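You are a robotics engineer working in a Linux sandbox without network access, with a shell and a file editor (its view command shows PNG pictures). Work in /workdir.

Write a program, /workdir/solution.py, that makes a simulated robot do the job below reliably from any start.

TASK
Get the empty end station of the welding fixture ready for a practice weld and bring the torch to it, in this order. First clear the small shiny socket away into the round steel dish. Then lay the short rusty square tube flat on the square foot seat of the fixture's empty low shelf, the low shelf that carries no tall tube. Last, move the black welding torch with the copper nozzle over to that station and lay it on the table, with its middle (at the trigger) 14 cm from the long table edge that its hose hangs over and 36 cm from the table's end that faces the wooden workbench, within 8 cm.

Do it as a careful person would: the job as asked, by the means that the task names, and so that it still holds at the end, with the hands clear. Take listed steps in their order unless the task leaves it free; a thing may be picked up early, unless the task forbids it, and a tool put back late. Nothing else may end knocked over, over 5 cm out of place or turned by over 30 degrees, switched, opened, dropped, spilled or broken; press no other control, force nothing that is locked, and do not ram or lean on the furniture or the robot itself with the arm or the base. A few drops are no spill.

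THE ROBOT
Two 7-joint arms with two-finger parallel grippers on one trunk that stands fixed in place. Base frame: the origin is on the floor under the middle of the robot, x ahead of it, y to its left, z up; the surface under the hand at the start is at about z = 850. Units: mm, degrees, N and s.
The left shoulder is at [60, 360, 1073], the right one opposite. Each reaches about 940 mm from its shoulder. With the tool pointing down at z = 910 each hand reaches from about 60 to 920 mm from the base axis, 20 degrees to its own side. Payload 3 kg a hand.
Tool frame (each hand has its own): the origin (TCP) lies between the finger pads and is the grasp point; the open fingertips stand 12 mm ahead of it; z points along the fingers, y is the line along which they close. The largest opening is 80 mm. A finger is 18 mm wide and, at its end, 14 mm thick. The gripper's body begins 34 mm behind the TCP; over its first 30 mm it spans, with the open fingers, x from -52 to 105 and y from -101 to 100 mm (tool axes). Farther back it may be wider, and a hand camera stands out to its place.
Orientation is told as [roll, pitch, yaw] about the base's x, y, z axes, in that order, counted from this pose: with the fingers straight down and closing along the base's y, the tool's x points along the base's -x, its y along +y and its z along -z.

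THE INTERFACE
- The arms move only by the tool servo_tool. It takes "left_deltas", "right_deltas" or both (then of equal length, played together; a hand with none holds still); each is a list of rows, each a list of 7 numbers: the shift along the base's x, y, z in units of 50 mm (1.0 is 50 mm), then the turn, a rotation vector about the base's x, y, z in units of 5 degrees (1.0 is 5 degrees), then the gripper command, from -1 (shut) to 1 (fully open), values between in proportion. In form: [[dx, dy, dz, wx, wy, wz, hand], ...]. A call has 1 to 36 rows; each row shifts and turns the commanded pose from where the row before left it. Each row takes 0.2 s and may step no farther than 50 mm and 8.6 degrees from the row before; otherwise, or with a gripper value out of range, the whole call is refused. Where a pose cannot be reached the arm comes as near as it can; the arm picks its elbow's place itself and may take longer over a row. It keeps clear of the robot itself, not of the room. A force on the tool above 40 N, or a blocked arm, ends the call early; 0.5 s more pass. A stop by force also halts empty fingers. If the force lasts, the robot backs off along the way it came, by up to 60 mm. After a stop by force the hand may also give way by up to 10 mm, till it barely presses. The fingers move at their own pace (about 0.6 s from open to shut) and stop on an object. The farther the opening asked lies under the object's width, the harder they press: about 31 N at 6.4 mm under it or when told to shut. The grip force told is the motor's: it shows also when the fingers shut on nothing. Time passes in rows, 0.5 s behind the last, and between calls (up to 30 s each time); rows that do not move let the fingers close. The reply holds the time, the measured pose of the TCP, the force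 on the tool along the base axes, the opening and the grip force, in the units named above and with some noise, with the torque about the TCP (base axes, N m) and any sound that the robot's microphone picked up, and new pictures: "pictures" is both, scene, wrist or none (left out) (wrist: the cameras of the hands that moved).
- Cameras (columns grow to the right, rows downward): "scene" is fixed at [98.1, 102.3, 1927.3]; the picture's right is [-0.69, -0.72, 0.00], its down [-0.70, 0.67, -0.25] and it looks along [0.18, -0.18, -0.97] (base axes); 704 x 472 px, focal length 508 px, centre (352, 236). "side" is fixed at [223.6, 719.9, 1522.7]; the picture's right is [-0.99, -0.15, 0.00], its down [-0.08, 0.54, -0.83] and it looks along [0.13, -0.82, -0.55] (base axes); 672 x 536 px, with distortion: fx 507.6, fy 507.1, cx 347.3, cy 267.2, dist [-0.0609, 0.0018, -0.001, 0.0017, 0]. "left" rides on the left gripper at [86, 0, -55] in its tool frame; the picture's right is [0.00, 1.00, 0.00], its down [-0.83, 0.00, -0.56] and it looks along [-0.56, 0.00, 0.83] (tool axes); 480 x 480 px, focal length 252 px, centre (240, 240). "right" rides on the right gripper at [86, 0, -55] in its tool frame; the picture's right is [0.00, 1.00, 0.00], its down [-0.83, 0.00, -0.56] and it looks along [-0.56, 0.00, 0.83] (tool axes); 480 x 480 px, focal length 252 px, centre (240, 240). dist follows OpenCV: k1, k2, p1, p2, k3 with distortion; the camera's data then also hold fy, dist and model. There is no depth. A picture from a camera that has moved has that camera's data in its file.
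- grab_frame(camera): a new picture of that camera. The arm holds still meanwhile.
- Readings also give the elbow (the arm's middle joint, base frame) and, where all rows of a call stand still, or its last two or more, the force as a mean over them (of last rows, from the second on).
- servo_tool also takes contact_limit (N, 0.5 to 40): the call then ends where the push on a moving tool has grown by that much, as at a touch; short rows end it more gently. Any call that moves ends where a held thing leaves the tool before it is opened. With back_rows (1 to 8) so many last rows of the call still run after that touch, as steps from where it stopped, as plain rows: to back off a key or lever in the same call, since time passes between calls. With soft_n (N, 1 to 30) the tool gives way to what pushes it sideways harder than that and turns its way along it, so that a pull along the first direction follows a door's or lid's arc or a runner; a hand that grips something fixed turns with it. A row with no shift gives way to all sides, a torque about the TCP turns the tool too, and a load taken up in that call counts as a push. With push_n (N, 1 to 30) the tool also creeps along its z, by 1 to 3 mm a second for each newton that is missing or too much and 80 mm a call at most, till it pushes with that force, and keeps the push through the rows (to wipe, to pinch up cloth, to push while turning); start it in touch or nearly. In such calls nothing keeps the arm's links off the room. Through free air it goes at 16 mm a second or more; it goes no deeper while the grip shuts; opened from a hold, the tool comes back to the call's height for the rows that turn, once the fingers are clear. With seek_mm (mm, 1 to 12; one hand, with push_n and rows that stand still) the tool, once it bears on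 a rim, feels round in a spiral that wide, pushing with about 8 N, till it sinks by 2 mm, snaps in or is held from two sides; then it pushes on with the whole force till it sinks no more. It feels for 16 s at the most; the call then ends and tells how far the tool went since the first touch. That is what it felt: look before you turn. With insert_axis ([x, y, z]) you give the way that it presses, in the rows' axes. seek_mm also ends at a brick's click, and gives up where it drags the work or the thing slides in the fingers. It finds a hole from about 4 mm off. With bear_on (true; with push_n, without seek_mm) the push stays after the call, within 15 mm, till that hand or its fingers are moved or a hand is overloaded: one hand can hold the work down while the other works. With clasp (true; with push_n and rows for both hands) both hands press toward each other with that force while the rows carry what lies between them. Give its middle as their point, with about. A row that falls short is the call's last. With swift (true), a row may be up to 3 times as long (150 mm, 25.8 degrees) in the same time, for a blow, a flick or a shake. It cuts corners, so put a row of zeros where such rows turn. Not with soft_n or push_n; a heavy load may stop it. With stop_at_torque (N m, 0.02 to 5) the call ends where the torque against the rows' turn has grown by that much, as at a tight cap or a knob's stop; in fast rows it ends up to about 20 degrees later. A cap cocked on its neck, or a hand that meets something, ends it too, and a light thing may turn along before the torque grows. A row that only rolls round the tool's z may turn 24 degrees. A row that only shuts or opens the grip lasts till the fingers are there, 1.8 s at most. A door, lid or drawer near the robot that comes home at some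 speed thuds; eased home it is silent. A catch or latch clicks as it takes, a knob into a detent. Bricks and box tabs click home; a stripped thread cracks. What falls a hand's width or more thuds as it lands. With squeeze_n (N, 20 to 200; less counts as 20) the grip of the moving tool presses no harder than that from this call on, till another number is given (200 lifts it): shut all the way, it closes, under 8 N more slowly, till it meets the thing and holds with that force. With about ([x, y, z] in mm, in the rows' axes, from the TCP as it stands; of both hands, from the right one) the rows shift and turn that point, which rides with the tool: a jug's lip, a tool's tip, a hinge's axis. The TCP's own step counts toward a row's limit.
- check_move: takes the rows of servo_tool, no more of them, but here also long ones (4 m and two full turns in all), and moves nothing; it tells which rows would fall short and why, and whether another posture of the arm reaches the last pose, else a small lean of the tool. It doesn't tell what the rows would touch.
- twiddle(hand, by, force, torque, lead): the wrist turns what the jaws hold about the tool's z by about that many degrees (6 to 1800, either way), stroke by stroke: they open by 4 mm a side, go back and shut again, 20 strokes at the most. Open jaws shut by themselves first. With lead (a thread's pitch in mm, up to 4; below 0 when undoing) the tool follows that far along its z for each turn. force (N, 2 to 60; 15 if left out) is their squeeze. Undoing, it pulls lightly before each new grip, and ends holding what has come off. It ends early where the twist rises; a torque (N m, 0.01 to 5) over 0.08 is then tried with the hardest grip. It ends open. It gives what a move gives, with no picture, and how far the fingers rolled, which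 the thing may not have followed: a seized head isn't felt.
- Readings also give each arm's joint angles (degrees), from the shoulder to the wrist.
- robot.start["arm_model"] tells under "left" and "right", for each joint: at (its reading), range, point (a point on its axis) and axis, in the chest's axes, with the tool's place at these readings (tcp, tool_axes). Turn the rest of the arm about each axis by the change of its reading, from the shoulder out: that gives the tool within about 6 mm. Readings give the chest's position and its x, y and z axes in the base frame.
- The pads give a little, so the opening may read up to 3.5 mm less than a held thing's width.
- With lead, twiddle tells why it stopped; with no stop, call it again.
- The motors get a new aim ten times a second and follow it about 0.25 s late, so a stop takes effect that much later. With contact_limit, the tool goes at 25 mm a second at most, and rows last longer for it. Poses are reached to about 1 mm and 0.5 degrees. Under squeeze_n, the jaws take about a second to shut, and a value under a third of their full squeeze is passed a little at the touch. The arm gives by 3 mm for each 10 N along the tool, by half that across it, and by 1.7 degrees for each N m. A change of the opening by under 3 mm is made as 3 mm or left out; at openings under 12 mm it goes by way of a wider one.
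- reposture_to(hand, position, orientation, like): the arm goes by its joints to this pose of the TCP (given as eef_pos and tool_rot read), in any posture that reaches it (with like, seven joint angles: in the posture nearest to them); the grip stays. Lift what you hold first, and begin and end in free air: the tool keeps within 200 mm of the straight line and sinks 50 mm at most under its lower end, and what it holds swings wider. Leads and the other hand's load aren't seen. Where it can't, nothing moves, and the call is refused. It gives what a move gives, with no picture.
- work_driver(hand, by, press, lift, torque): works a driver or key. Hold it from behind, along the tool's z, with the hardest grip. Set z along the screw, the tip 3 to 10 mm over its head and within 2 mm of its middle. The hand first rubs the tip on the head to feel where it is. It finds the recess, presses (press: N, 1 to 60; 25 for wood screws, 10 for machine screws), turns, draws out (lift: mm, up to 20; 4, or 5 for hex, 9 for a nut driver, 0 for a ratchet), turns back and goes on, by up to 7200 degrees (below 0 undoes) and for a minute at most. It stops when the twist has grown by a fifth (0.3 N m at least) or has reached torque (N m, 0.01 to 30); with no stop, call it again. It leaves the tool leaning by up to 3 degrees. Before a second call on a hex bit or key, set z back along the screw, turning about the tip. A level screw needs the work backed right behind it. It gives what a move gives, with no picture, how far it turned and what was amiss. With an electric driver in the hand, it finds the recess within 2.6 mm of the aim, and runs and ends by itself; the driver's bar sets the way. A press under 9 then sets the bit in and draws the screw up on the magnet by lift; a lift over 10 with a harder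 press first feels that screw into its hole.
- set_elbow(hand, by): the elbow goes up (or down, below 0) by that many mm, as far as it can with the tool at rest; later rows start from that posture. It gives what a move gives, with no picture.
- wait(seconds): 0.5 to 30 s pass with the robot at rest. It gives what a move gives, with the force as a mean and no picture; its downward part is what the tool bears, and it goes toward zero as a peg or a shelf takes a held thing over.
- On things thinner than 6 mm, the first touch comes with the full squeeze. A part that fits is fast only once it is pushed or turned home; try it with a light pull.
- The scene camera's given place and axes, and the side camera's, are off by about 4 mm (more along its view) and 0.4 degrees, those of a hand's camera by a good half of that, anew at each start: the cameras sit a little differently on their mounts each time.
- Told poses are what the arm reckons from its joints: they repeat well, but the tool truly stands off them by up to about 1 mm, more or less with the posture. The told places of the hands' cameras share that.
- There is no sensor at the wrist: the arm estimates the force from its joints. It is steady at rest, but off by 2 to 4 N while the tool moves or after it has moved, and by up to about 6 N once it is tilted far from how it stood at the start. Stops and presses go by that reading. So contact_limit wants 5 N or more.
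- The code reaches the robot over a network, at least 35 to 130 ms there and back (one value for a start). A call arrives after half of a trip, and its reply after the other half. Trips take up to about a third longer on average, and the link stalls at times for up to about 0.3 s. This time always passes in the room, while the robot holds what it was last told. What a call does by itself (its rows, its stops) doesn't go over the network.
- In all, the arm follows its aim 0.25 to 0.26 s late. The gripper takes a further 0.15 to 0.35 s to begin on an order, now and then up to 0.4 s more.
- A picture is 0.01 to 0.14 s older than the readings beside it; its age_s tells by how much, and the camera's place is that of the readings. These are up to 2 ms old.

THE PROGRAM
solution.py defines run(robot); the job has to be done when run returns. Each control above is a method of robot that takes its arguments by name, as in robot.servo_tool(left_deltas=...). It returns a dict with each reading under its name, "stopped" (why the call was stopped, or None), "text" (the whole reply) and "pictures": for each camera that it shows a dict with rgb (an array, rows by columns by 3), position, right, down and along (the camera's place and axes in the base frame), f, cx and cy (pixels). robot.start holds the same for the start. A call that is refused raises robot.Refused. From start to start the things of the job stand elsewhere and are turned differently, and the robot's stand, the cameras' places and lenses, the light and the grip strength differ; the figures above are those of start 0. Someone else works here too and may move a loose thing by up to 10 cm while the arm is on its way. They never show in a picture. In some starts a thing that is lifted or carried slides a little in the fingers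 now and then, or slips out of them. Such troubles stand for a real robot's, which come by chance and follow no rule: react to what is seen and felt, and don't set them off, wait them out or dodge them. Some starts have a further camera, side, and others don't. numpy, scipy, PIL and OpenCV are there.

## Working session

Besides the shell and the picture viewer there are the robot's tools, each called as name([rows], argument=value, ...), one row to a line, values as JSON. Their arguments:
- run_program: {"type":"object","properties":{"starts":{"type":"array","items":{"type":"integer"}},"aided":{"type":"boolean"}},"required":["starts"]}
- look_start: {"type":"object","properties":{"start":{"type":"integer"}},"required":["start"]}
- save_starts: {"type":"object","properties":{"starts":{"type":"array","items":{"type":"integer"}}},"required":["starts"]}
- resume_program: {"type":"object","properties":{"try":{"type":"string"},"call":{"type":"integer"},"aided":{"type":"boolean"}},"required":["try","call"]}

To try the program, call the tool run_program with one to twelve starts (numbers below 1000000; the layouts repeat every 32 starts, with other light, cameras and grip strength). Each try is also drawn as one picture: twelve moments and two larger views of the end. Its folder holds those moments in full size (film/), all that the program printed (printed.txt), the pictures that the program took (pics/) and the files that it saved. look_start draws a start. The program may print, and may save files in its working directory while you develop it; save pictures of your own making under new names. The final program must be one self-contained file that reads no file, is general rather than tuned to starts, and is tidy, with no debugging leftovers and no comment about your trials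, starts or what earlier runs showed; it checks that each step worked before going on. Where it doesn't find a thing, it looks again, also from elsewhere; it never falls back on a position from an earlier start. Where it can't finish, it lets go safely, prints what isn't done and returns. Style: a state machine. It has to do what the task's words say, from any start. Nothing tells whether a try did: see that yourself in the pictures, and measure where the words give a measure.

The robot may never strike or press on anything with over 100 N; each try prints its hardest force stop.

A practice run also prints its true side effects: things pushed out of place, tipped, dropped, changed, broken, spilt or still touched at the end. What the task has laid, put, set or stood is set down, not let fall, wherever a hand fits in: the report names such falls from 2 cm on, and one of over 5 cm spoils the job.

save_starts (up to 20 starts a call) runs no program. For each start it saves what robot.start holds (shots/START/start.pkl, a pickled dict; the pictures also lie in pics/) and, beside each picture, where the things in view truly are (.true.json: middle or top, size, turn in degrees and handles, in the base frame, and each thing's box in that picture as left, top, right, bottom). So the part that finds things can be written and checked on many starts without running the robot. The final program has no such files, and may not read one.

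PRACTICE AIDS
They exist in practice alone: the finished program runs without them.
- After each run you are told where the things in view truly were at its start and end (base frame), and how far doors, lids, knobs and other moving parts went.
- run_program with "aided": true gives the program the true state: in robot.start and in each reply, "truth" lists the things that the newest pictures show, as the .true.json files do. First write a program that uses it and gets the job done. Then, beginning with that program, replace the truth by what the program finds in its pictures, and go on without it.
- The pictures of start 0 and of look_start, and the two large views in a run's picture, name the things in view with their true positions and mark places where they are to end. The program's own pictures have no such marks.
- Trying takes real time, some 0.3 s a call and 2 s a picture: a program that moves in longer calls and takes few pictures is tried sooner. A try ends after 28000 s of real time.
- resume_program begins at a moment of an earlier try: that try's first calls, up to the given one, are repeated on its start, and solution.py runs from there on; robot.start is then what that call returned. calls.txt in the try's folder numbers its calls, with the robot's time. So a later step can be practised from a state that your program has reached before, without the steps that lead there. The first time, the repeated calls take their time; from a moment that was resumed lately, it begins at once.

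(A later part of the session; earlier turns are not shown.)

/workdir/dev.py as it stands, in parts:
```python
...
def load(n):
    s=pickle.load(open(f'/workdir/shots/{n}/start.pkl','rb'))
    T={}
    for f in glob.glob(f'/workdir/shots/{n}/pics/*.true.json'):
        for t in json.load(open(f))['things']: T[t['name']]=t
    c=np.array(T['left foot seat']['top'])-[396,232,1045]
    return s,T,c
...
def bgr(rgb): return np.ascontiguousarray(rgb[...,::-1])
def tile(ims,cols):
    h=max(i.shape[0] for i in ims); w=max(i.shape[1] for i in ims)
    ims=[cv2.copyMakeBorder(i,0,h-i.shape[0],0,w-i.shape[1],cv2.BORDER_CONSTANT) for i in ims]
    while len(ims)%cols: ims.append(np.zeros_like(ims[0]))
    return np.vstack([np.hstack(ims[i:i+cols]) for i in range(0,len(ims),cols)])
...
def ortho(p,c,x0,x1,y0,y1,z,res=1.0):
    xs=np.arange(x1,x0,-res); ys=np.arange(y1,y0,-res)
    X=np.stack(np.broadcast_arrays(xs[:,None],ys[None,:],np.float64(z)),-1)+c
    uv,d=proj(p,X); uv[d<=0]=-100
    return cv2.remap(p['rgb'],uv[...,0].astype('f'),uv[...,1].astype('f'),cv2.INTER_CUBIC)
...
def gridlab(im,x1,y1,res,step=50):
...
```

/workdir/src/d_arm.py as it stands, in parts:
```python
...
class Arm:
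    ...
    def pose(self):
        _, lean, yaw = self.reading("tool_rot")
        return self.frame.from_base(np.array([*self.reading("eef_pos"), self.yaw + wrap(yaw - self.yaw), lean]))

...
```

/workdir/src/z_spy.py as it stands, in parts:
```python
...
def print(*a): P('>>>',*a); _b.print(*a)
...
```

```bash
cd /workdir; grep -v "pic" runs/006_start0/log.txt | cut -c1-230 | awk '/STATE pick_socket/{f=1} /STATE survey/{if(f){print;s=1}} /STATE p/{s=0} f&&(!s||/truth|cpu/)' | head -90; echo; grep -v "  pic" runs/006_start4/log.txt | cut -c1-200 | awk '/STATE pick_socket/{f=1} f' | head -12
```

```text
STATE pick_socket
   40 62.3 r [559.5, -240.7, 1064.1] [0.1, 15.1, 0.4] w 54.0 F [-1.4, 0.2, -0.1] q [6, 3, 6, 113, 3, 78, 11]  
   41 64.7 r [585.4, -192.9, 956.1] [-0.2, -20.1, -0.4] w 54.0 F [0.3, 0.2, -0.7] q [10, 4, 7, 138, -20, 19, 36]  
      truth so [624.0, -111.0, 864.0] 91.0 0
   43 66.2 r [585.9, -129.9, 930.7] [0.3, -20.0, -0.1] w 54.0 F [0.2, 1.4, -1.5] q [15, 11, 8, 133, -27, 19, 47]  
   cpu 1.2 {'dish': ([81.0, 94.0], 73.0, 0, 1.0, False), 'torch': ([66.7, 502.5], -35.6, 0, 0.0, False), 'tube': ([221.0, 290.0], 121.0, 0, 1.0, False), 'socket': ([275.0, 239.0], 0.0, 0, 1.0, False)}
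>>> pick_socket: the socket has been moved
STATE recover
      truth so [647.0, -82.0, 864.0] 90.0 0
   45 68.0 r [586.6, -129.5, 972.9] [-0.2, -20.0, 0.1] w 54.0 F [0.2, 0.4, -0.2] q [14, 6, 9, 133, -22, 24, 42]  
   cpu 0.0 {'dish': ([81.0, 94.0], 73.0, 0, 1.0, False), 'torch': ([66.7, 502.5], -35.6, 0, 0.0, False), 'tube': ([221.0, 290.0], 121.0, 0, 1.0, False), 'socket': ([275.0, 239.0], 0.0, 0, 1.0, False)}
STATE survey
```

```bash
cd /workdir; cat > lg.sh <<'E'
#!/bin/bash
# compact log: skips survey moves
grep -v "^   pic" runs/$1/log.txt | sed 's/; the commanded pose.*//; s/(right hand): the force on the tool changed by as much as was asked/TOUCH/; s/ q \[[^]]*\]//' | cut -c1-${2:-170} | awk '/STATE (survey|make_way|locate|calib)/{print;s=1;next} /STATE/{s=0} !s||/truth|cpu|>>>|check/'
E
chmod +x lg.sh; ./lg.sh 006_start0 | grep -v cpu | sed -n '8,90p'; grep cpu runs/006_start0/log.txt | cut -c1-12 | tr '\n' ' '; ls -la --time-style=full-iso runs/006_start*/ | cut -c24-
```

```text
STATE calibrate
STATE survey
STATE pick_socket
   40 62.2 r [459.1, -239.9, 1064.7] [0.0, 14.9, 0.0] w 54.0 F [-1.4, -0.7, -0.2]  
   41 64.7 r [293.6, -170.8, 956.5] [0.0, 0.0, -0.1] w 54.0 F [1.1, -1.4, 0.1]  
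   43 66.2 r [294.5, -100.8, 955.4] [-0.1, 0.1, -0.1] w 54.0 F [-0.6, 0.0, -0.2]  
   46 69.5 r [293.5, -136.8, 910.8] [0.0, 0.1, -0.1] w 54.0 F [0.1, -1.5, 1.1]  
   47 71.2 r [293.5, -136.6, 910.8] [0.0, 0.1, 0.4] w 44.0 F [-0.3, -0.8, 0.8]  
   48 73.8 r [294.3, -135.3, 868.7] [0.0, 0.2, 0.0] w 44.0 F [-1.3, -1.6, 0.2]  
   50 75.8 r [294.4, -135.3, 868.9] [0.2, -0.1, 0.0] w 18.6 F [-1.2, -1.5, 1.2]  
      truth so [294.0, -136.0, 907.0] 18.0 0
   51 77.6 r [293.9, -136.2, 911.6] [-0.1, 0.1, 0.0] w 18.4 F [0.0, -1.4, -0.9]  
STATE place_socket
      truth so [294.0, -136.0, 933.0] 18.0 0
   53 79.2 r [294.4, -136.2, 938.4] [-0.1, 0.1, -0.1] w 18.4 F [-0.5, -1.5, -1.1]  
   54 80.2 r [293.5, -136.1, 938.5] [-0.1, 0.1, 0.0] w 18.4 F [0.9, -1.5, -0.7]  
      truth so [349.0, -258.0, 935.0] 18.0 10
   55 82.5 r [350.1, -258.3, 939.4] [0.2, 9.8, 0.0] w 18.4 F [-0.5, -1.4, -0.2]  
   56 83.5 r [350.0, -258.1, 939.3] [-0.2, 10.2, -0.1] w 18.4 F [0.3, -1.0, 0.5]  
   57 84.5 r [349.5, -256.6, 939.0] [0.2, 9.8, 0.0] w 18.4 F [0.1, -1.2, -0.3]  
      truth so [349.0, -259.0, 883.0] 17.0 10
   59 86.7 r [350.0, -259.2, 887.3] [-0.1, 10.1, -0.1] w 18.4 F [0.0, -2.2, -2.0]  
      truth so [350.0, -258.0, 879.0] 17.0 10
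   60 87.8 r [351.1, -258.4, 884.2] [-0.2, 10.1, -0.1] w 18.4 F [-0.7, -2.0, 0.9] stopped in row 3 TOUCH
   61 88.8 r [350.8, -258.8, 884.1] [0.2, 9.8, 0.0] w 18.4 F [0.7, -0.7, 2.0] stopped in row 2 TOUCH
      truth so [347.0, -259.0, 878.0] 16.0 0
   62 90.6 r [350.8, -258.8, 884.1] [0.2, 9.8, 0.0] w 40.4 F [0.6, -0.7, 0.7]  
   63 92.0 r [349.2, -257.7, 913.4] [-0.1, 10.1, -0.1] w 40.4 F [-1.2, -0.9, -0.2]  
STATE survey
STATE pick_tube
   80 111.2 r [459.1, -239.6, 1064.6] [0.0, 15.0, 0.1] w 60.0 F [-0.3, -1.0, 0.7]  
   81 117.2 r [397.3, -132.0, 1064.0] [0.3, 21.0, 115.6] w 60.0 F [-0.6, -2.1, -1.1]  
   82 123.1 r [335.6, -23.8, 1064.8] [-0.3, 26.9, -129.0] w 60.0 F [-0.9, -1.4, 2.0]  
   83 124.9 r [336.5, -24.2, 955.9] [-0.2, 26.9, -129.0] w 60.0 F [-0.1, -1.1, -0.2]  
   85 126.3 r [389.9, -67.4, 955.2] [0.3, 26.8, -128.7] w 60.0 F [0.0, -1.4, 1.0]  
   88 128.0 r [363.4, -46.5, 910.5] [-0.2, 27.4, -129.7] w 60.0 F [0.8, -2.0, 0.5]  
   89 129.5 r [362.5, -46.3, 910.5] [-0.2, 27.4, -129.6] w 50.0 F [0.5, -1.8, 0.8]  
   90 132.4 r [363.0, -46.6, 869.0] [-0.1, 26.8, -128.7] w 50.0 F [0.7, -0.2, -0.7]  
   92 134.3 r [363.1, -46.5, 869.0] [-0.1, 26.8, -128.7] w 25.2 F [1.2, -0.3, -0.4]  
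      truth tu [364.0, -46.0, 904.0] 51.0 0
   93 136.1 r [363.7, -46.5, 910.5] [0.2, 27.1, -129.1] w 25.2 F [-1.0, -2.6, 0.2]  
STATE place_tube
      truth tu [363.0, -45.0, 1088.0] 51.0 0
   94 138.8 r [363.0, -46.0, 1093.9] [0.1, 27.0, -129.1] w 25.2 F [-0.2, -1.6, -0.5]  
   95 139.8 r [364.2, -46.8, 1094.1] [0.1, 27.0, -129.1] w 25.2 F [-0.5, -0.8, 0.1]  
      truth tu [646.0, -117.0, 1088.0] 0.0 0
   96 143.8 r [646.3, -117.6, 1093.8] [-0.2, 27.0, 180.0] w 25.2 F [-1.1, -2.3, -1.1]  
   97 144.7 r [645.5, -118.6, 1094.6] [-0.2, 27.0, 180.0] w 25.2 F [-0.5, -2.1, -1.7]  
   98 145.7 r [646.4, -117.5, 1094.1] [0.2, 26.6, -179.8] w 25.2 F [-1.0, -1.5, -2.2]  
      truth tu [646.0, -118.0, 1073.0] 0.0 0
   100 147.0 r [646.1, -118.1, 1079.5] [0.2, 26.6, -179.8] w 25.2 F [-0.6, -1.3, -0.8]  
      truth tu [646.0, -117.0, 1058.0] 0.0 0
   101 148.6 r [646.1, -117.8, 1063.9] [-0.2, 27.0, -180.0] w 25.2 F [-0.6, 0.0, -1.0] stopped in row 5 TOUCH
   102 150.4 r [646.1, -117.8, 1063.9] [-0.2, 27.0, -180.0] w 50.2 F [-0.7, -0.1, -0.7]  
   103 152.0 r [645.9, -118.4, 1106.2] [-0.2, 27.0, 179.5] w 50.2 F [1.1, -1.8, 0.0]  
STATE survey
STATE pick_torch
   126 192.0 r [496.6, -147.9, 1131.5] [0.0, 28.3, -179.8] w 70.0 F [0.2, -1.5, -0.2]  
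   127 196.3 r [297.8, 199.2, 954.0] [0.4, -0.1, 131.6] w 70.0 F [0.5, -0.3, -0.3]  
   129 197.8 r [244.9, 153.7, 954.2] [-0.5, -0.2, 131.0] w 70.0 F [-1.2, 0.0, 0.6]  
   132 199.3 r [271.4, 176.3, 908.6] [0.2, -0.1, 131.5] w 70.0 F [0.9, -2.2, -0.1]  
   133 200.9 r [271.3, 176.3, 908.6] [0.1, 0.3, 131.5] w 60.0 F [1.0, -1.9, -0.1]  
   134 203.5 r [271.0, 176.3, 867.1] [0.2, -0.1, 131.5] w 60.0 F [2.0, 0.3, 0.2]  
   136 205.3 r [270.8, 176.1, 866.9] [0.2, -0.1, 131.5] w 32.2 F [1.8, 0.1, 0.5]  
      truth to [351.0, 130.0, 910.0] 77.0 89
   137 207.1 r [271.8, 176.5, 908.5] [-0.3, -0.3, 131.4] w 32.2 F [-1.3, -0.2, -10.2]  
STATE place_torch
      truth to [412.0, 1.0, 906.0] 62.0 92
   139 211.4 r [347.1, 65.2, 908.4] [0.2, 0.3, 116.3] w 32.4 F [-3.0, 0.9, -9.2]  
      truth to [414.0, 2.0, 878.0] 62.0 95
   140 213.0 r [349.3, 66.2, 885.9] [-0.4, 0.1, 115.5] w 32.4 F [-1.9, 0.7, -4.1]  
      truth to [413.0, 4.0, 870.0] 63.0 93
   141 214.6 r [347.5, 66.7, 875.4] [-0.2, 0.2, 116.4] w 32.4 F [-4.4, 0.2, -5.1] stopped in row 5 TOUCH
   142 215.8 r [348.1, 67.0, 874.0] [-0.1, 0.0, 115.9] w 32.4 F [-6.7, -1.3, -4.0] stopped in row 2 TOUCH
      truth to [408.0, 14.0, 867.0] 72.0 92
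   143 218.0 r [348.0, 66.7, 873.8] [-0.2, -0.3, 116.0] w 61.0 F [-4.7, -1.8, -1.3]  
      truth to [406.0, 15.0, 868.0] 73.0 90
   144 219.3 r [349.8, 63.9, 907.7] [0.8, 0.1, 114.0] w 60.4 F [0.2, -2.6, -1.3]  
STATE survey
STATE finish
   165 257.0 r [440.2, -114.1, 1121.6] [0.0, 18.9, 90.3] w 80.0 F [-2.1, -1.8, -1.4]  
   166 261.9 r [385.4, -79.6, 1110.1] [0.0, 10.0, -0.2] w 80.0 F [1.0, -1.3, -0.4]  
>>> Done.
   cpu 0.0     cpu 0.0     cpu 0.1 {    cpu 0.3 {    cpu 0.3 {    cpu 3.2 {    cpu 0.5 {    cpu 0.3 {    cpu 0.4 {    cpu 0.1 {    cpu 0.4 {    cpu 0.2 {    cpu 0.8 {    cpu 0.3 {    cpu 0.0 { 

t     4096 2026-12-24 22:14:10.689265358 +0000 .
t     4096 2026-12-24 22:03:43.593265358 +0000 ..
t     3635 1970-01-01 00:00:00.000000000 +0000 calls.txt
t     4096 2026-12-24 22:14:10.621265358 +0000 film
t  1377341 1970-01-01 00:00:00.000000000 +0000 film.png
t    17419 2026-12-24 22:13:50.617265358 +0000 log.txt
t     4096 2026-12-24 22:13:37.605252111 +0000 pics
t        6 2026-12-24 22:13:50.617265358 +0000 printed.txt
t 17123760 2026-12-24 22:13:50.649265358 +0000 shots.pkl
t    37355 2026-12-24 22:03:43.604662719 +0000 solution.py



t     4096 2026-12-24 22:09:18.461265358 +0000 .
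t     4096 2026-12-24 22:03:43.593265358 +0000 ..
t     3121 1970-01-01 00:00:00.000000000 +0000 calls.txt
t     4096 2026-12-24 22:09:18.349265358 +0000 film
t  1352945 1970-01-01 00:00:00.000000000 +0000 film.png
t    16202 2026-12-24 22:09:02.901265358 +0000 log.txt
t     4096 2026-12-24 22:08:59.259006217 +0000 pics
t      397 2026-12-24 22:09:02.901265358 +0000 printed.txt
t 18839906 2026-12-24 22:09:02.937265358 +0000 shots.pkl
t    37355 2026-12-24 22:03:35.734583591 +0000 solution.py
```

```bash
cd /workdir; cat >> dev.py <<'E'
def shots(d):
    S=pickle.load(open(f'/workdir/runs/{d}/shots.pkl','rb'))
    for s in S: s['pic']['rgb']=cv2.imdecode(s['pic']['png'],1)
    return S
def corner(S):
    return np.array(S[-1]['truth']['left foot seat']['top'])-[396,232,195]
E
python3 -c "
from dev import *
S=shots('006_start0'); c=corner(S)-[0,0,850]
print([(i,s['tag']) for i,s in enumerate(S) if i==0 or S[i-1]['tag']!=s['tag']],len(S))
ims=[]
for z in (853,864,892):
  for i in (19,22,23,24):
    ims.append(gridlab(bgr(ortho(S[i]['pic'],c,10,190,2,182,z,.6)),190,182,.6,20))
ims2=[cv2.resize(bgr(S[i]['pic']['rgb']),(300,300)) for i in (15,16,17,18,25,27)]
S=shots('006_start4'); ims2+=[cv2.resize(bgr(S[i]['pic']['rgb']),(300,300)) for i in (15,16,17,18,20,22)]
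cv2.imwrite('v/a.png',tile(ims+ims2,4)[:900]); cv2.imwrite('v/b.png',tile(ims2,6))
"
```

```text
[(0, 'locate_table'), (1, 'locate_seat'), (3, 'calibrate'), (9, 'survey'), (15, 'pick_socket'), (18, 'place_socket'), (19, 'survey'), (25, 'pick_tube'), (28, 'place_tube'), (29, 'survey'), (37, 'pick_torch'), (40, 'survey')] 48
```

View /workdir/v/a.png

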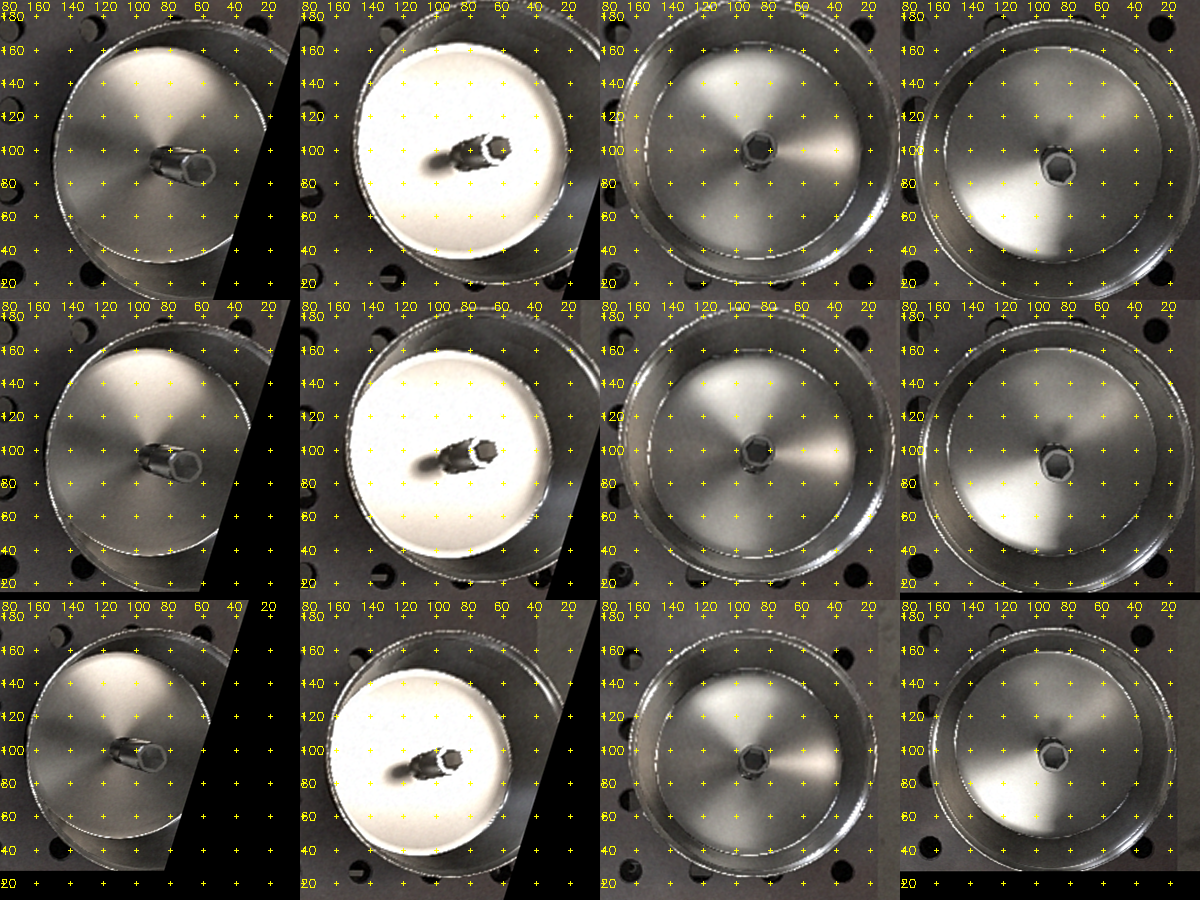

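View /workdir/v/b.png

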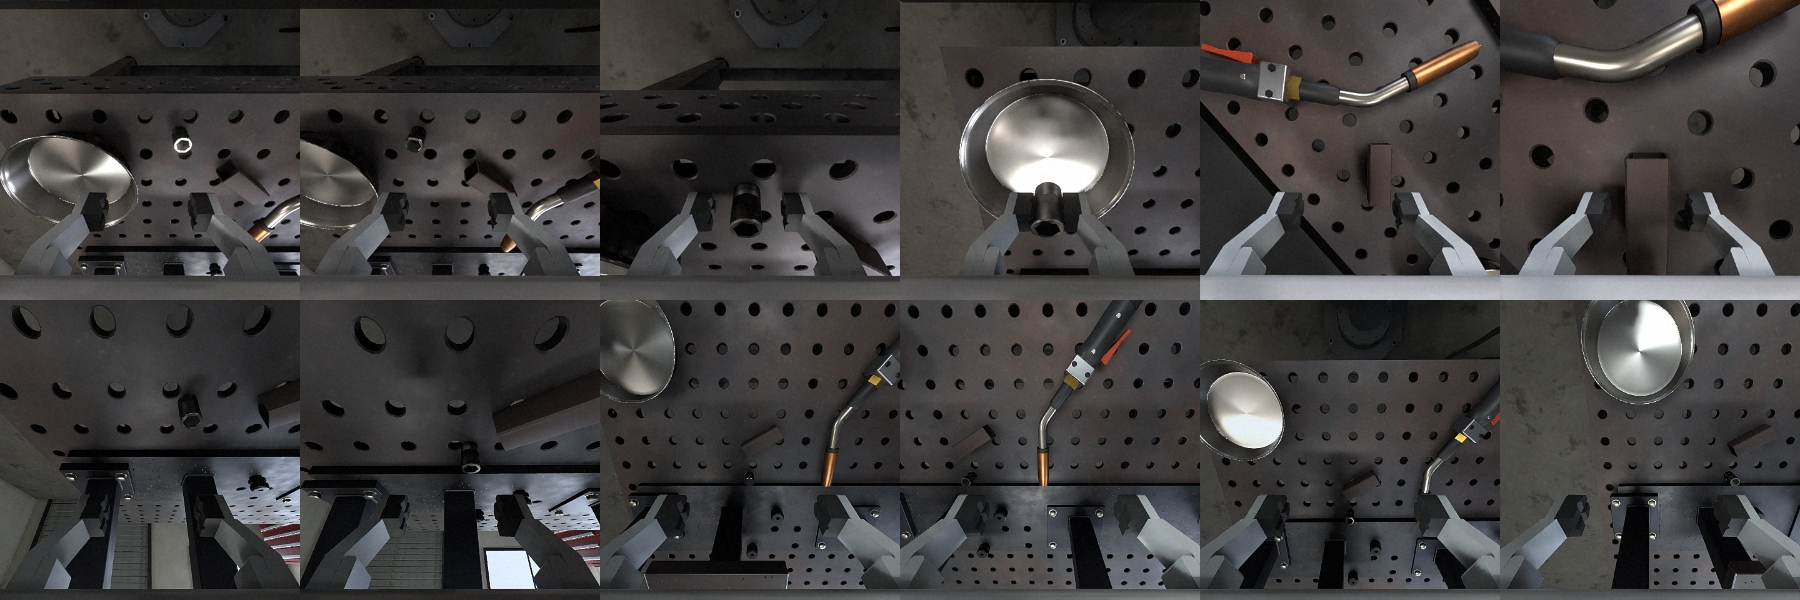

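```bash
cd /workdir && ls && wc -l src/* && cat src/a_head.py src/b_truth.py src/c_room.py
```

```text
boxes.py
dev.py
fix.py
hand.py
lg.sh
pics
runs
shots
solution.py
src
start0
summ.py
summ2.py
v
  122 src/a_head.py
   21 src/b_truth.py
  161 src/c_room.py
  100 src/d_arm.py
  379 src/e_job.py
   53 src/t1.py
   21 src/t2.py
   44 src/z_spy.py
  901 total
"""Ready the empty end station of the welding fixture and bring the torch to it.

The right arm does the work and its hand camera does the seeing; the left arm is parked.
Lengths are in mm and angles in degrees. Once the table is found, everything is told in the
table frame: its origin is the top's corner between the long edge next to the robot and the end
that faces the workbench, x runs into the table, y along the long edge and z up.
A hand pose is [x, y, z, yaw, lean]; a positive lean tips the hand so that its camera rises.
"""
import itertools
from dataclasses import dataclass

import cv2
import numpy as np
from scipy.optimize import least_squares
from scipy.spatial.transform import Rotation

TABLE_HEIGHT = 850.0
HOLE_PITCH, HOLE_RADIUS = 50.0, 8.0
TORCH_GOAL, TORCH_TOLERANCE = np.array([140.0, 360.0]), 80.0

SOCKET_RADIUS, SOCKET_LENGTH = 9.5, 28.0
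TUBE_LENGTH, TUBE_SIDE = 70.0, 25.0
DISH_RADIUS, DISH_HEIGHT, DISH_FLOOR_RADIUS, DISH_FLOOR = 75.0, 42.0, 59.0, 3.0

# The torch, from the point of its handle's axis beside the trigger; x runs toward the neck.
TORCH_AXIS_HEIGHT = 18.0
TORCH_MIDDLE = np.array([18.0, 14.0])
TORCH_TRIGGER = np.array([0.0, 23.0])
TORCH_NOZZLE = np.array([217.0, 47.5])
TORCH_GRIP = np.array([-50.0, 0.0])
TORCH_RODS = [  # from, to, radius
    ((-150, 0, 18), (65, 0, 18), 19), ((-25, 22, 17), (25, 18, 17), 8),
    ((65, 0, 19), (155, 0, 21), 11), ((155, 0, 21), (240, 64, 22), 11)]

# The fixture as boxes (low corner, high corner), from the middle of the empty station's seat.
SHELF_HEIGHT, SEAT_HALF = 195.0, 51.0
SHELF_BOX = ((-113, -50, -11), (137, 70, 0))
FIXTURE_BOXES = [
    SHELF_BOX,
    ((-66, -44, 0), (-54, 45, 8)),            # front stop bar
    ((-43, 51, 0), (32, 61, 8)),              # side stop bar
    ((-81, -205, -195), (125, 745, -185)),    # base plate
    ((-62, -205, -185), (70, -108, -160)),    # foot of the tall post
    ((-42, -180, -185), (10, -132, 275)),     # tall post
    ((-34, -235, 243), (60, 33, 420)),        # clamp head over the seat
    ((-35, -24, -185), (12, 24, -11)),        # leg of the shelf
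    ((-35, 80, -185), (-7, 106, -158)),       # knurled bolt
    ((-35, 195, -185), (100, 315, -160)),     # foot of the middle station
    ((-8, 232, -185), (42, 282, 50)),         # its leg
    ((-36, 190, 45), (210, 360, 170)),        # its shelf and clamp
    ((-126, 468, -11), (137, 595, 15)),       # the other low shelf
    ((-42, 495, -185), (60, 750, 505))]       # the tall tube, its post and clamp head

CAMERA_PLACE = np.array([86.0, 0.0, -55.0])
FINGERS_DOWN = np.diag([-1.0, 1.0, -1.0])
WIDEST = 80.0


class Setback(Exception):
    """A step did not go as planned; the state machine looks again and retries."""


# ---------------------------------------------------------------- geometry

def turn(degrees):
    """The 2 x 2 rotation matrix."""
    c, s = np.cos(np.radians(degrees)), np.sin(np.radians(degrees))
    return np.array([[c, -s], [s, c]])


def wrap(degrees, period=360.0):
    return (degrees + period / 2) % period - period / 2


def about_z(degrees):
    return Rotation.from_euler("z", degrees, degrees=True).as_matrix()


def tool_axes(pose):
    """The tool's x, y and z axes as columns, for one pose or an array of them."""
    angles = np.asarray(pose, float)[..., [4, 3]]
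    return Rotation.from_euler("yz", angles, degrees=True).as_matrix() @ FINGERS_DOWN


def shifted(pose, x=0.0, y=0.0, z=0.0):
    return np.asarray(pose, float) + [x, y, z, 0, 0]


def camera_pose(x, y, z, yaw, lean):
    """The hand pose that puts the hand camera at x, y, z."""
    pose = np.array([x, y, z, yaw, lean], float)
    pose[:3] -= tool_axes(pose) @ CAMERA_PLACE
    return pose


@dataclass
class Frame:
    """A level frame, told in the base frame."""
    origin: np.ndarray
    yaw: float = 0.0

    def to_base(self, pose):
        place = self.origin + about_z(self.yaw) @ pose[:3]
        return np.array([*place, pose[3] + self.yaw, pose[4]])

    def from_base(self, pose):
        place = about_z(-self.yaw) @ (pose[:3] - self.origin)
        return np.array([*place, pose[3] - self.yaw, pose[4]])


@dataclass
class Thing:
    """Where a loose thing lies: its middle, its heading and the height of what it rests on."""
    xy: np.ndarray
    heading: float = 0.0
    base: float = 0.0
    score: float = 0.0
    lying: bool = False

    def point(self, local):
        return self.xy + np.asarray(local, float) @ turn(self.heading).T

def _c(): return np.array(TRUTH['left foot seat']['top'])-[396,232,195]
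class Eyes:
    def find_table(s,arm): arm.picture(); return Frame(_c())
    def look(s,arm): return arm.picture()
    def calibrate(s,views,frame): return frame
    def renew(s,v,f): return v
def find_seat(views,near=None): return np.array([396.,232])
def _thing(name):
    t=TRUTH[{'socket':'socket','dish':'steel parts dish','tube':'rusty tube end','torch':'welding torch'}[name]]
    p=np.array(t['centre'])-_c()
    if name=='torch':
        h=t['yaw']-125.6; return Thing(p[:2]-turn(h)@[36.8,28.2],h)
    base=SHELF_HEIGHT if p[2]>150 else 0.
    return Thing(p[:2],t['yaw'] if name!='socket' or t['tilt']>45 else 0,base,1,name=='socket' and t['tilt']>45)
def find_things(views):
    T={n:_thing(n) for n in ('dish','torch','tube','socket')}
    if T['tube'].base>0: del T['tube']
    return T
def find_tube(views,*a): return _thing('tube')
def find_dish(views,*a): return _thing('dish')
def find_again(name,*a): return _thing(name)

# ---------------------------------------------------------------- keeping clear

def box_points(low, high, step=16.0):
    """Points on the faces of a box."""
    ticks = [np.linspace(a, b, int(np.ceil((b - a) / step)) + 1) for a, b in zip(low, high)]
    points = np.array(list(itertools.product(*ticks)))
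    return points[((points == low) | (points == high)).any(axis=1)]


def wrist_points():
    """The wrist behind the gripper: a cylinder round the tool's z."""
    angle, z = np.meshgrid(np.radians(np.arange(0, 360, 24)), np.linspace(-280, -100, 19))
    return np.stack([46 * np.cos(angle), 46 * np.sin(angle), z], -1).reshape(-1, 3)


HAND_POINTS = np.vstack([
    box_points((-20, -101, -62), (20, 101, -34), 13),    # gripper's body, lower part
    box_points((-31, -102, -100), (31, 102, -62), 20),   # and upper part
    box_points((-52, -19, -85), (-28, 19, -41)),         # box on its back
    box_points((72, -13, -86), (110, 13, -47)),          # camera
    box_points((30, -6, -92), (72, 6, -70)),             # camera's bracket
    box_points((-32, 40, -150), (32, 92, -105), 20),     # guiding grip on the wrist
    wrist_points()])
FINGER_POINTS = np.vstack([box_points((-9, 0, -8), (9, 14, 12), 7),
                           box_points((-10, 4, -34), (10, 26, -16), 10)])


def finger_points(opening):
    finger = FINGER_POINTS + [0, opening / 2, 0]
    return np.vstack([finger, finger * [1, -1, 1]])


def box_distance(points, low, high):
    """Signed distance from points to a box."""
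    beyond = np.maximum(np.subtract(low, points), points - high)
    outside = np.sqrt((np.maximum(beyond, 0) ** 2).sum(-1))
    return outside + np.minimum(beyond.max(-1), 0)


def rod_distance(points, start, end, radius):
    along = np.subtract(end, start)
    share = np.clip((points - start) @ along / (along @ along), 0, 1)
    return np.linalg.norm(points - start - share[..., None] * along, axis=-1) - radius


def thing_distance(name, thing, points):
    """Distance from points to the loose thing of that name."""
    local = (points - [*thing.xy, thing.base]) @ about_z(thing.heading)
    if name == "torch":
        return np.min([rod_distance(local, *rod) for rod in TORCH_RODS], axis=0)
    if name == "dish":
        section = np.stack([np.hypot(local[..., 0], local[..., 1]), local[..., 2]], -1)
        return rod_distance(section, (DISH_FLOOR_RADIUS + 4, 0), (DISH_RADIUS - 2, DISH_HEIGHT - 2), 2)
    size = thing_size(name, thing)
    return box_distance(local, size * [-0.5, -0.5, 0], size * [0.5, 0.5, 1])


def thing_size(name, thing):
    """Length, width and height of the tube or the socket as it lies."""
    if name == "tube":
        return np.array([TUBE_LENGTH, TUBE_SIDE, TUBE_SIDE])
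    across = 2 * SOCKET_RADIUS
    return np.array([SOCKET_LENGTH, across, across] if thing.lying else [across, across, SOCKET_LENGTH])


def thing_points(name, thing):
    """Points that outline the loose thing of that name."""
    if name == "torch":
        ring = np.array([[0, 1, 0], [0, -1, 0], [0, 0, -1], [1, 0, 0]])
        local = np.vstack([(np.linspace(start, end, 10)[:, None] + ring * radius).reshape(-1, 3)
                           for start, end, radius in TORCH_RODS])
    else:
        size = thing_size(name, thing)
        local = box_points(size * [-0.5, -0.5, 0], size * [0.5, 0.5, 1], 13)
    return local @ about_z(thing.heading).T + [*thing.xy, thing.base]


def sweep(path, step=15.0):
    """Poses along a path of waypoints, about a step apart at the hand's far ends."""
    poses = [np.asarray(path[0], float)]
    for start, end in zip(path, path[1:]):
        change = np.subtract(end, start)
        way = np.linalg.norm(change[:3]) + 2 * abs(change[3]) + 4 * abs(change[4])
        poses.extend(np.linspace(start, end, int(np.ceil(way / step)) + 1)[1:])
    return np.array(poses)


class Room:
    """What is known to stand on the table, and how far the hand keeps from it."""

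    def __init__(self, shoulder, seat):
        self.shoulder, self.seat = shoulder, seat
        self.things = {}

    def fixture_distance(self, points):
        local = points.reshape(-1, 3) - [*self.seat, SHELF_HEIGHT]
        distance = 50.0
        for low, high in FIXTURE_BOXES:
            near = local[local[:, 0] > low[0] - distance]
            near = near[(near[:, 2] < high[2] + distance) & (near[:, 2] > low[2] - distance)]
            if len(near):
                distance = min(distance, box_distance(near, low, high).min())
        return distance

    def things_distance(self, points, ignore=()):
        distance = 50.0
        for name, thing in self.things.items():
            low = points[np.abs(points[..., 2] - thing.base) < 70]
            if name not in ignore and len(low):
                distance = min(distance, thing_distance(name, thing, low).min())
        return distance

    def elbow_room(self, poses):
        """How much farther the arm could fold, as the distance of its wrist from its shoulder."""
        along = tool_axes(poses)[:, :, 2]
        offset = poses[:, :3] - 207 * along - self.shoulder
        axial = (offset * along).sum(-1)
        radial = np.sqrt((offset ** 2).sum(-1) - axial ** 2)
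        return np.hypot(axial, radial - 88).min() - 175

    def clearance(self, path, opening, ignore=(), load=None):
        """The least room of the hand and its load along a path, as a share of the room wanted.

        The load is a set of points in the tool frame. The named things do not count, and the
        fingers and the load may come right down on the table and the seat.
        """
        poses = sweep(path)
        to_table = tool_axes(poses).transpose(0, 2, 1)
        hand = HAND_POINTS @ to_table + poses[:, None, :3]
        tips = finger_points(opening) if load is None else np.vstack([finger_points(opening), load])
        tips = tips @ to_table + poses[:, None, :3]
        on_seat = (np.abs(tips[..., :2] - self.seat).max(-1) < SEAT_HALF) & (tips[..., 2] > SHELF_HEIGHT - 8)
        return min(self.fixture_distance(hand) / 25, self.fixture_distance(tips[~on_seat]) / 12,
                   self.things_distance(hand, ignore) / 10, self.things_distance(tips, ignore) / 10,
                   hand[..., 2].min() / 10, self.elbow_room(poses) / 55)

    def route(self, start, end, opening, load=None):
        """Waypoints to the end: straight if that is clear, else up and back from the fixture."""
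        routes = [[end]]
        top = max(start[2], end[2])
        for lane, height, rise in itertools.product((600, -230, -290, -340), (0, 90, 150, 250), (True, False)):
            height = max(top, height)
            legs = []
            for pose in (start, end):
                back, up = min(0, self.seat[0] + lane - pose[0]), height - pose[2]
                legs.append([shifted(pose, z=up) if rise else shifted(pose, x=back), shifted(pose, x=back, z=up)])
            routes.append([*legs[0], *legs[1][::-1], end])
        wanted = min(1.0, *(self.clearance([pose], opening, load=load) - 0.05 for pose in (start, end)))
        rooms = {}
        for waypoints in routes:
            key = np.array(waypoints).tobytes()
            if key not in rooms:
                rooms[key] = self.clearance([start, *waypoints], opening, load=load), waypoints
                if rooms[key][0] >= wanted:
                    return waypoints
        room, waypoints = max(rooms.values(), key=lambda entry: entry[0])
        if room < min(0.25, wanted - 0.1):
            raise Setback("there is no clear way for the hand")
        return waypoints
```

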